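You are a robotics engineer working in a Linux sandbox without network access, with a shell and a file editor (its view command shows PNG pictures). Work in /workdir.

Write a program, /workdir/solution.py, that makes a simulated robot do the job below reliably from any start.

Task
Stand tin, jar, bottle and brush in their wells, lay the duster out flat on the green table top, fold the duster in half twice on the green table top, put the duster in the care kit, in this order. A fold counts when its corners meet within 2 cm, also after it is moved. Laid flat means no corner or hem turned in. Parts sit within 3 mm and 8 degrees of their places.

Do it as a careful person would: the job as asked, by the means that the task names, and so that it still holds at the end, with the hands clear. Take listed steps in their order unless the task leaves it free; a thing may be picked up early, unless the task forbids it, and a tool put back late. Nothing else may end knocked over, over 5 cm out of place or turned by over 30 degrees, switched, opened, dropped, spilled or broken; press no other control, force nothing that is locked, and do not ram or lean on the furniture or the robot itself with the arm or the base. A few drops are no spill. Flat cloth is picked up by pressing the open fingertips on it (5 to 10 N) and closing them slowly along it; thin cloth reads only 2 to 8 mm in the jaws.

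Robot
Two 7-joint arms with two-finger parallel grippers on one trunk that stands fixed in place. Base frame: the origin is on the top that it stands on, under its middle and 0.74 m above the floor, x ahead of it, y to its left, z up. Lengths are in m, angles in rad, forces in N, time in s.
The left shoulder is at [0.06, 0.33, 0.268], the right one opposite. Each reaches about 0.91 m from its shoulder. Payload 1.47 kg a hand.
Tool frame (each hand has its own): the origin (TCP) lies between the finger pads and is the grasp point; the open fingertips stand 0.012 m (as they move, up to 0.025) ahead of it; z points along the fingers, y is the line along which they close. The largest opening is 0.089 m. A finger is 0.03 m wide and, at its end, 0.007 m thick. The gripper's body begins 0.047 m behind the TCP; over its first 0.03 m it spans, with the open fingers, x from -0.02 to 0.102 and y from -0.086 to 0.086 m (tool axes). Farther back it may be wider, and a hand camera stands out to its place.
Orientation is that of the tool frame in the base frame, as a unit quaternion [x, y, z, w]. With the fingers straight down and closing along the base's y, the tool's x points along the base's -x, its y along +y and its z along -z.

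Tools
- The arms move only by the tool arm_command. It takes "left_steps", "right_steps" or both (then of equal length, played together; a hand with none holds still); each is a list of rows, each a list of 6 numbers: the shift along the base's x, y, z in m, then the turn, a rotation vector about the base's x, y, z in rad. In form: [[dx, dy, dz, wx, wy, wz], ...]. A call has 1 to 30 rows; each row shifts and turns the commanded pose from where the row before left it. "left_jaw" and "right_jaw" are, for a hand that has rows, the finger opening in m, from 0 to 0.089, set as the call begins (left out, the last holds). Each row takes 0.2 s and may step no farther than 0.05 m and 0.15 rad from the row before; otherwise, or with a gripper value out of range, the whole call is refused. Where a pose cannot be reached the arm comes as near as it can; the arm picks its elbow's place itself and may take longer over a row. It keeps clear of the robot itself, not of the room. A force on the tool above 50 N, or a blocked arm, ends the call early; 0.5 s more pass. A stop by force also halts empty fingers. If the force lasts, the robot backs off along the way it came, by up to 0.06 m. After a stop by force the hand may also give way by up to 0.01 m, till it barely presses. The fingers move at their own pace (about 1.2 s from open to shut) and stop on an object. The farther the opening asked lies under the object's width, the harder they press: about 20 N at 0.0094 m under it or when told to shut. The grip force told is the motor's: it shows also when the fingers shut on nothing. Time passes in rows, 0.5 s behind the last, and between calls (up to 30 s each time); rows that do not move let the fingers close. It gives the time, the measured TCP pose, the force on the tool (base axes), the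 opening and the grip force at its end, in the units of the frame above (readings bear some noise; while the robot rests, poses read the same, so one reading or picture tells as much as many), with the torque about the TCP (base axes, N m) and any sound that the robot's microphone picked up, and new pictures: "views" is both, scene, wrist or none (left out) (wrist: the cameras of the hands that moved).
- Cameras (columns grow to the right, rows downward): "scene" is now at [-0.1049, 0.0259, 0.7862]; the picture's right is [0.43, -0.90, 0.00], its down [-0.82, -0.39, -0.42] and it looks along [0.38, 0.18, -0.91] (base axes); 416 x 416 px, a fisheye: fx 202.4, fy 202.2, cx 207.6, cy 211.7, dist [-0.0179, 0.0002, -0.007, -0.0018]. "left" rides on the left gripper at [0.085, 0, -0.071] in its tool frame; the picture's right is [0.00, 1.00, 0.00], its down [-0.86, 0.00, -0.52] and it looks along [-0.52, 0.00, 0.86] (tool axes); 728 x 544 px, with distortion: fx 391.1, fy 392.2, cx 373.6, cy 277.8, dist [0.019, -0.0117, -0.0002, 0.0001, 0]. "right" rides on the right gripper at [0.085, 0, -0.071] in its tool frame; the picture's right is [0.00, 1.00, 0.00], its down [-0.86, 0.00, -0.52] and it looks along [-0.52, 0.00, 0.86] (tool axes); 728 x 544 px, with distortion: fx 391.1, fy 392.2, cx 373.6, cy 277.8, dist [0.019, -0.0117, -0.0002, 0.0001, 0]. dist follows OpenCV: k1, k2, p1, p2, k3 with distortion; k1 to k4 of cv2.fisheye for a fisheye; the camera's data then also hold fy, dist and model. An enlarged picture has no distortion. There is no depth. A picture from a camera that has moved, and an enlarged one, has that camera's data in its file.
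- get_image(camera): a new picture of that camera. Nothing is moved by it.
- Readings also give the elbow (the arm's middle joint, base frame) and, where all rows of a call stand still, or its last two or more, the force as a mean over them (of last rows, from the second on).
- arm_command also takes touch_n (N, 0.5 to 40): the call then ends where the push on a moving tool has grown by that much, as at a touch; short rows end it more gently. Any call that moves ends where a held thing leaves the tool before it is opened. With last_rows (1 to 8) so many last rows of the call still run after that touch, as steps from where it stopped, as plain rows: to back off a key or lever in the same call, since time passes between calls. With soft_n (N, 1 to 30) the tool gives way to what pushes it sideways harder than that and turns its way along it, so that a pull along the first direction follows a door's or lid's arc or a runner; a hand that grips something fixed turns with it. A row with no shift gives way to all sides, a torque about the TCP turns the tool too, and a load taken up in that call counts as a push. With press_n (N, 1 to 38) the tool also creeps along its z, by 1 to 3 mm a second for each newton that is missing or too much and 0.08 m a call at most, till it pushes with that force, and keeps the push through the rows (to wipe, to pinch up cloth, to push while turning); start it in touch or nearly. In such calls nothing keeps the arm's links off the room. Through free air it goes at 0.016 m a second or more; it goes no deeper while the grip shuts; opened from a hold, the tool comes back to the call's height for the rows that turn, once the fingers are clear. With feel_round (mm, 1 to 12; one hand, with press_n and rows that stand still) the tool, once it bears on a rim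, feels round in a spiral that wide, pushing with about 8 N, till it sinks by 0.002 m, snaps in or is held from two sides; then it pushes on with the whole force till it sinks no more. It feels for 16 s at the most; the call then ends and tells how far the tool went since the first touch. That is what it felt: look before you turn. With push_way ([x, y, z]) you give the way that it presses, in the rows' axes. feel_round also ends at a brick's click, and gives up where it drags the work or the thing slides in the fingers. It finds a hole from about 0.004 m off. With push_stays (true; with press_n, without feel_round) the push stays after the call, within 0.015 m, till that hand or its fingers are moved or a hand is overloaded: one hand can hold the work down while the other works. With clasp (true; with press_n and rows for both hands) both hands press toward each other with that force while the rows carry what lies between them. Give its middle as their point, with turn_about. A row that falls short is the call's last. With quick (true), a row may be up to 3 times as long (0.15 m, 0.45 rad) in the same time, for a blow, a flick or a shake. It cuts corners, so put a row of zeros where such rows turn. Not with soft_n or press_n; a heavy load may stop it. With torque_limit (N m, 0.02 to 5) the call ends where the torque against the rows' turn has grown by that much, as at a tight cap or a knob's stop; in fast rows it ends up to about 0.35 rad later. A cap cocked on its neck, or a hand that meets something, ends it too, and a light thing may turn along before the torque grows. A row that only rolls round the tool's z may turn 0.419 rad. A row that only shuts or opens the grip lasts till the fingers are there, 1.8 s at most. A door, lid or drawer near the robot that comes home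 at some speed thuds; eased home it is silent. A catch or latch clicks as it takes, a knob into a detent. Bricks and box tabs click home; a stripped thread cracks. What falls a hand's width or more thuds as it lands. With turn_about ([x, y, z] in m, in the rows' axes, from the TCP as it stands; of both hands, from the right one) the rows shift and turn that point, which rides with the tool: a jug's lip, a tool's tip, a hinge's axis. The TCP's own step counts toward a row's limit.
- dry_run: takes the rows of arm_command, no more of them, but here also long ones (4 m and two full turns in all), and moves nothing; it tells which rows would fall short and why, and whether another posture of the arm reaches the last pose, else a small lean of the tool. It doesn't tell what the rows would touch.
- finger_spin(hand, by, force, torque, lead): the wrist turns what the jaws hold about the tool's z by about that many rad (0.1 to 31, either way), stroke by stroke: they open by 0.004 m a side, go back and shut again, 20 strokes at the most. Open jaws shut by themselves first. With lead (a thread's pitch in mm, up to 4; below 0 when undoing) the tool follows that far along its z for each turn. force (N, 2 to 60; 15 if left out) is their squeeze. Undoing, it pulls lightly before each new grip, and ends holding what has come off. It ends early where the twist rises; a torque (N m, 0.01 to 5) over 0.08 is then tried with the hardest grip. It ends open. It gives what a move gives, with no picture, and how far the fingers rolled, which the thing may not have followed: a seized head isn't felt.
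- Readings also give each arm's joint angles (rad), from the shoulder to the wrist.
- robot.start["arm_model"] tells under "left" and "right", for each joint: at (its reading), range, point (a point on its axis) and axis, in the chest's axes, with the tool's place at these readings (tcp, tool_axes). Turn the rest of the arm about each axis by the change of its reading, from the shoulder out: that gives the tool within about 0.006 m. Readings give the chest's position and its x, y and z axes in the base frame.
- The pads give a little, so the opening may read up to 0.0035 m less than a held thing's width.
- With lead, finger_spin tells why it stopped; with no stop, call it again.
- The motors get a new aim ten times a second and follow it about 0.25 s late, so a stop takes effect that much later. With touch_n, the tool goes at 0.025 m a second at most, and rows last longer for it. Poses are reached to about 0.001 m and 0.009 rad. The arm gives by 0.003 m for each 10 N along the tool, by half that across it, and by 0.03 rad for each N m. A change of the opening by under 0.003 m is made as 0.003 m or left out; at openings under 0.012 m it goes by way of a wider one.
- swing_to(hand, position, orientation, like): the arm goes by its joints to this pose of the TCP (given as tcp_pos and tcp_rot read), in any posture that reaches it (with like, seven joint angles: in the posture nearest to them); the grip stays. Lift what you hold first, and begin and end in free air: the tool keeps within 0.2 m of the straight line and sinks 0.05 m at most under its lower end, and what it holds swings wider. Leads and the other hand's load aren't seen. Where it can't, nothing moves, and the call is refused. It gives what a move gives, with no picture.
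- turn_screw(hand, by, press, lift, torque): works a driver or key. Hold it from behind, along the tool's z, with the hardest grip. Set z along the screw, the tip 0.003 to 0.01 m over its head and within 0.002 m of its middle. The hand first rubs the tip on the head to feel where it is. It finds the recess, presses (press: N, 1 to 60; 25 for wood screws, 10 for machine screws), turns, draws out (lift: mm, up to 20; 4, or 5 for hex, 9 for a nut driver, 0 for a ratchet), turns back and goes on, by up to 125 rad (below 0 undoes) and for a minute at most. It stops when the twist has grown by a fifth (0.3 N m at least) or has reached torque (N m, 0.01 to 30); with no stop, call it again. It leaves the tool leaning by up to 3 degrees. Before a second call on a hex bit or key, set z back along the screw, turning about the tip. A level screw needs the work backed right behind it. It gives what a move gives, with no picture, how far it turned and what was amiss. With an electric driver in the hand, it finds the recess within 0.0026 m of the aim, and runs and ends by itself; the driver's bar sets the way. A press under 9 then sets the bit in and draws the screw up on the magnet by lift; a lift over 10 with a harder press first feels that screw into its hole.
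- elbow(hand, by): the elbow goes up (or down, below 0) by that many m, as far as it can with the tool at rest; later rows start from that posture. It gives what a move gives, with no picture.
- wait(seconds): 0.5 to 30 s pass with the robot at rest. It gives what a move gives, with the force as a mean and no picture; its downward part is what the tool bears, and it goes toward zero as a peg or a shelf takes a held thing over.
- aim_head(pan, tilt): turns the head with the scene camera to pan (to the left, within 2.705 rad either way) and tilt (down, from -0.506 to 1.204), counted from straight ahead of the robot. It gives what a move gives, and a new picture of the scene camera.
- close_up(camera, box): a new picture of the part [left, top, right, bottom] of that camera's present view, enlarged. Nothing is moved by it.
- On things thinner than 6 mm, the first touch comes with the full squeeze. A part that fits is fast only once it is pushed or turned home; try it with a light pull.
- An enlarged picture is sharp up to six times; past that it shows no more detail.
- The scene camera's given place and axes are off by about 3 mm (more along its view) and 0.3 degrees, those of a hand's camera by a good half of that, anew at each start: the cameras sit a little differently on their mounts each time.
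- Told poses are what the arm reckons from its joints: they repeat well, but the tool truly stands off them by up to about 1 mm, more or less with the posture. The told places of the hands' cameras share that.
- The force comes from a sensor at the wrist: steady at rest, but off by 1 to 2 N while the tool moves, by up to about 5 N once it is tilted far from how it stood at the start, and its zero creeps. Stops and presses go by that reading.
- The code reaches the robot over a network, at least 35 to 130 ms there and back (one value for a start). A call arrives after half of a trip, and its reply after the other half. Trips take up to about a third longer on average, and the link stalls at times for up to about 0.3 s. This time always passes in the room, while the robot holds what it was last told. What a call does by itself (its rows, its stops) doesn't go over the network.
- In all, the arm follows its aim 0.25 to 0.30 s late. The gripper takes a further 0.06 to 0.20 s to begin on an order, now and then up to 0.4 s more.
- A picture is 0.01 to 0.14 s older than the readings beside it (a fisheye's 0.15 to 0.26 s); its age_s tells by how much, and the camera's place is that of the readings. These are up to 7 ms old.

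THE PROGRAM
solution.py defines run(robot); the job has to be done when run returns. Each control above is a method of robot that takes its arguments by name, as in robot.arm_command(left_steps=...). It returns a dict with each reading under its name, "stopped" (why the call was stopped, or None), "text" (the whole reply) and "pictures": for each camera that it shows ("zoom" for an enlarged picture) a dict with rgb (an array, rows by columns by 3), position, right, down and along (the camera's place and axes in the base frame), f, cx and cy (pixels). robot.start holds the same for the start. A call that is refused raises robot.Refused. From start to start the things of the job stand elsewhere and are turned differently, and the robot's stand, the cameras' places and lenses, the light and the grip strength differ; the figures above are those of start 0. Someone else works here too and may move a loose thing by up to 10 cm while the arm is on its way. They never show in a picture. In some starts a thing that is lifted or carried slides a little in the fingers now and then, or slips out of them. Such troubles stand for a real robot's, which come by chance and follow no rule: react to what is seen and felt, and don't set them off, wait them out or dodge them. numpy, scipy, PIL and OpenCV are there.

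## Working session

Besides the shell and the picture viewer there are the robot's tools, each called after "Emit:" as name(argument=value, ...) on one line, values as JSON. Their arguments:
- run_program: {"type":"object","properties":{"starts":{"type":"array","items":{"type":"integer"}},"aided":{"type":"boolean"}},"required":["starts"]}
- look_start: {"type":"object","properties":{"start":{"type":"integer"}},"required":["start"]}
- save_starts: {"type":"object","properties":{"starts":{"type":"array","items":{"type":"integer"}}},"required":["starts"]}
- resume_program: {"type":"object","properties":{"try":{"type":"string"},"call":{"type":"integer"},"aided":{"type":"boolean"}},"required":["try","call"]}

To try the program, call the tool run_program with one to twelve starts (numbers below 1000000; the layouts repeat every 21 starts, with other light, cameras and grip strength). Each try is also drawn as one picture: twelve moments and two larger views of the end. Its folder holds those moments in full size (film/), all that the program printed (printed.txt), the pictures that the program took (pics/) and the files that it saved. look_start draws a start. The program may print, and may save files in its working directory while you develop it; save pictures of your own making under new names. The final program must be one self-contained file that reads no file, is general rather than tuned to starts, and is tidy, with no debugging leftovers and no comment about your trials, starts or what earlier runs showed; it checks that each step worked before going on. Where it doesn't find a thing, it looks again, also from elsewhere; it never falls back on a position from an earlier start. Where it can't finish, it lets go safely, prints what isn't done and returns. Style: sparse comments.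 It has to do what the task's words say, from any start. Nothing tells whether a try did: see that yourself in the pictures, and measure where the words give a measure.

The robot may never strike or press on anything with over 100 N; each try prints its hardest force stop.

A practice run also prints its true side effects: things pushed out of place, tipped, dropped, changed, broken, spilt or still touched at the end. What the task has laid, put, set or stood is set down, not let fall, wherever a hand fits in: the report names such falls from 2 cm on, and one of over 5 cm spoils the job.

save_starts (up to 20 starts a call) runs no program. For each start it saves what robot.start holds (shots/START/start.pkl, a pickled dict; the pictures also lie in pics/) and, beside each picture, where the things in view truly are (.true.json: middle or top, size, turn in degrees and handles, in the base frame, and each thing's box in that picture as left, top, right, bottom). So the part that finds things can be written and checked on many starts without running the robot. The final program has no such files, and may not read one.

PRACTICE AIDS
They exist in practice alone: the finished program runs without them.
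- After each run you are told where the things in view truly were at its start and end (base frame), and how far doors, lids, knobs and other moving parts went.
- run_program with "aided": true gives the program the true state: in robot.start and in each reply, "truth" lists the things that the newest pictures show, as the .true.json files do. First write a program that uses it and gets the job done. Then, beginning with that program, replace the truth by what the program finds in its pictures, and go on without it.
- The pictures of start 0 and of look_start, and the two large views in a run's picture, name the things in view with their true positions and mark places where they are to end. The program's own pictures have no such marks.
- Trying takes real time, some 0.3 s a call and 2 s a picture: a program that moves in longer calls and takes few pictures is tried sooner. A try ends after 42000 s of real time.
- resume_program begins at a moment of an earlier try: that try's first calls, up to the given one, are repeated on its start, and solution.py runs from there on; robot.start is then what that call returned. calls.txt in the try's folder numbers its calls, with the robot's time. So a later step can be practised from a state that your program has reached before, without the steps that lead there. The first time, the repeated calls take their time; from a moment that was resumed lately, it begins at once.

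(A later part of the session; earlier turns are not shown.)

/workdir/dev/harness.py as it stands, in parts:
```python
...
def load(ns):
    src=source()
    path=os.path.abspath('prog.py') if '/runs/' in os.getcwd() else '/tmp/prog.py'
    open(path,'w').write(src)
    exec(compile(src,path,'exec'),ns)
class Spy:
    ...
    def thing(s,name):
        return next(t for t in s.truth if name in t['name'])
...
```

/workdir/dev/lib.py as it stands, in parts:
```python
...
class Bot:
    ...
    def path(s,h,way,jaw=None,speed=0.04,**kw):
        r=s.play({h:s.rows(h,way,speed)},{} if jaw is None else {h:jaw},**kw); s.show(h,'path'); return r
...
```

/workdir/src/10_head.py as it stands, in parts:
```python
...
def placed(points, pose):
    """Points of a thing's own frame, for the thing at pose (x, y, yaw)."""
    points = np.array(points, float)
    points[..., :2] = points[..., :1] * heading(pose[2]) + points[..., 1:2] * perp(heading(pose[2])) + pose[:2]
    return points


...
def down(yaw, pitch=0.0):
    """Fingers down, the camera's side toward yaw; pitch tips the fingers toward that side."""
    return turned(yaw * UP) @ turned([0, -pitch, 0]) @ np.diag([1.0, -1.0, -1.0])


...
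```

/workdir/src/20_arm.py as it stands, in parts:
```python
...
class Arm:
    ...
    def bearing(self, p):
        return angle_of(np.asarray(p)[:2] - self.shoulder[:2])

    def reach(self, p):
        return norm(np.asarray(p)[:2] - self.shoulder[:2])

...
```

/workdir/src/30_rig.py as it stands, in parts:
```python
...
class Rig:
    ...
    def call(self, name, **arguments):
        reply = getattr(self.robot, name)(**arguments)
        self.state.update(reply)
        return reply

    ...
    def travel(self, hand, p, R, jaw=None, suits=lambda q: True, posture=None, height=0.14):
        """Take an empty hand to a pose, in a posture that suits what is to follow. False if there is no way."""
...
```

View /workdir/viz/m.png

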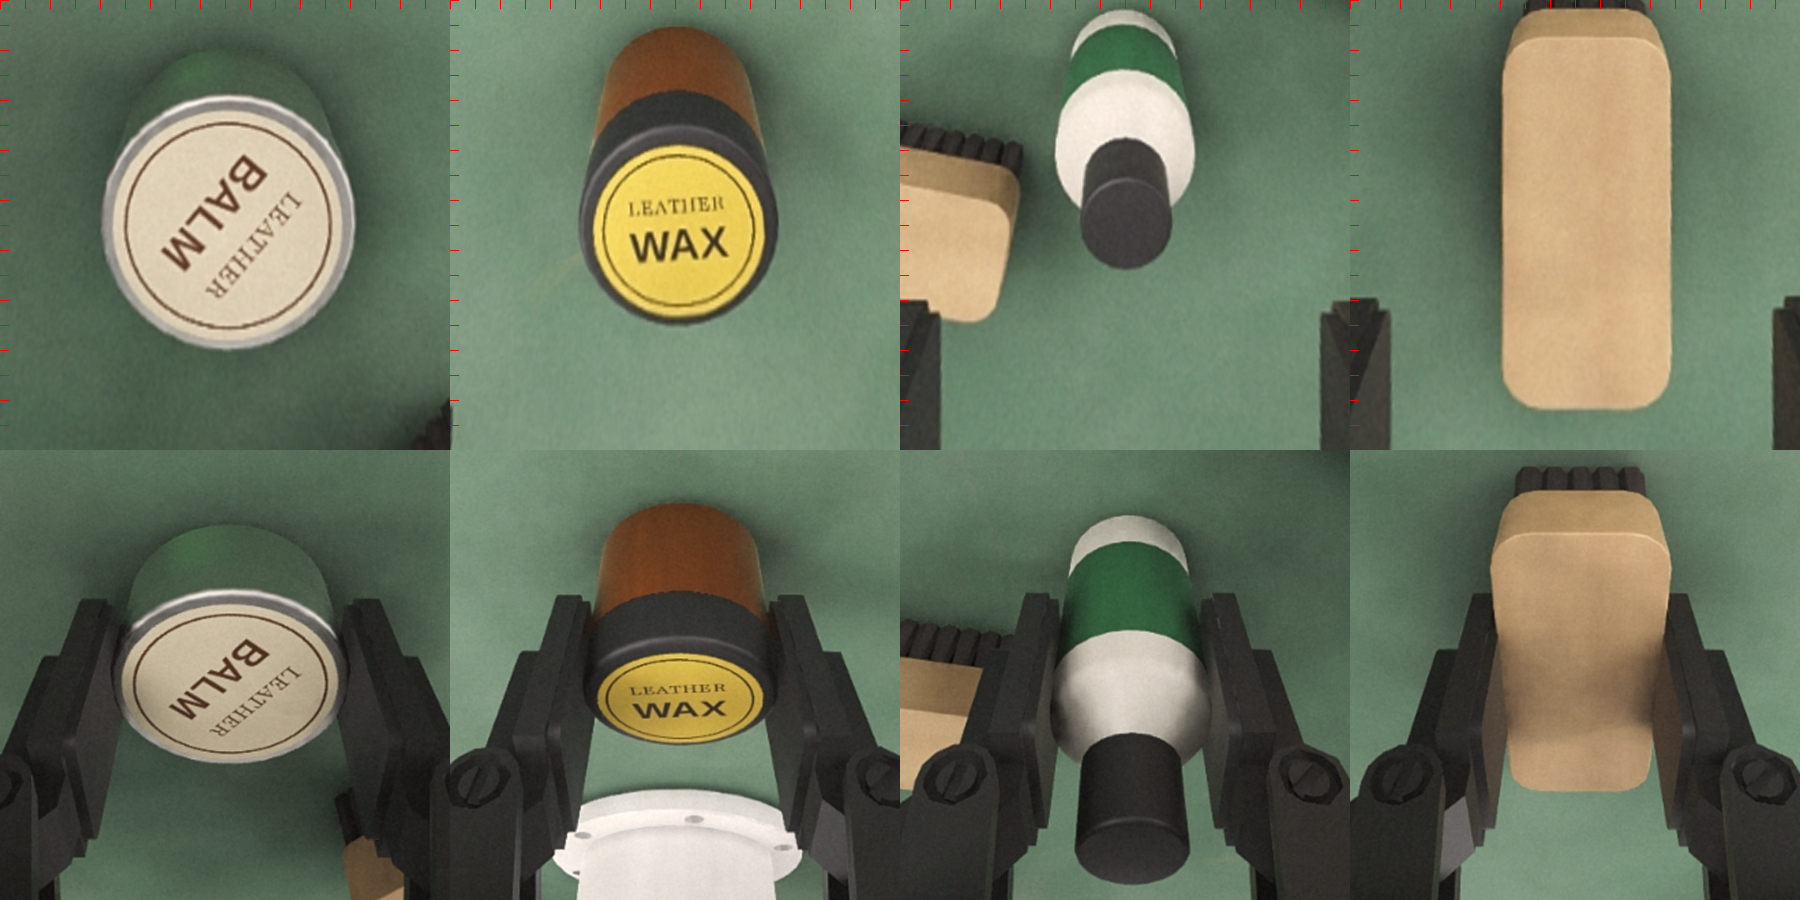

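```bash
cd /workdir; cat > solution.py <<'EOF'
import sys; sys.path.insert(0,'/workdir/dev')
import harness; harness.load(globals())
def run(robot):
    robot=harness.Spy(robot); g=Rig(robot)
    t=robot.thing('green'); g.table=np.array([t['top'][0]-.34,t['top'][0]+.34,t['top'][1]-.4625,t['top'][1]+.4625])
    k=robot.thing('care kit'); kit=g.kit=np.array([*k['centre'][:2],np.radians(k['yaw'])])
    print(g.travel('left',[0.36,0.22,0.33],down(0.0,0.35)))
    print(g.travel('right',[0.33,-0.2,0.42],down(0.0,0.05)))
    robot.tag='overview'; g.call('get_image',camera='right'); g.call('get_image',camera='left')
    print(g.travel('right',[0.33,-0.22,0.36],down(0.0,0.6))); g.call('get_image',camera='right')
    c=placed([-0.09,0],kit); b=g.arms['right'].bearing(c)
    robot.tag='kit'
    for dy,z in((0,0.19),(1.5,0.14),(0,0.12),(-1.5,0.14)):
        print(g.travel('right',at(c,z),down(b+dy))); g.call('get_image',camera='right')
    for name in('tin','jar','bottle','brush'):
        try: it=robot.thing(name)
        except StopIteration: continue
        p=np.array(it['centre'][:2]); h=it['size'][2]; wid=it['size'][0]
        yaw=g.arms['right'].bearing(p); r=g.arms['right'].reach(p); pitch=-0.55 if r<0.125 else -0.3 if r<0.23 else 0
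        robot.tag='hover '+name
        print(name,g.travel('right',at(p,max(h+0.06,0.125)),down(yaw,pitch),jaw=wid+0.02)); g.call('get_image',camera='right')
EOF
```

```text
(no output)
```

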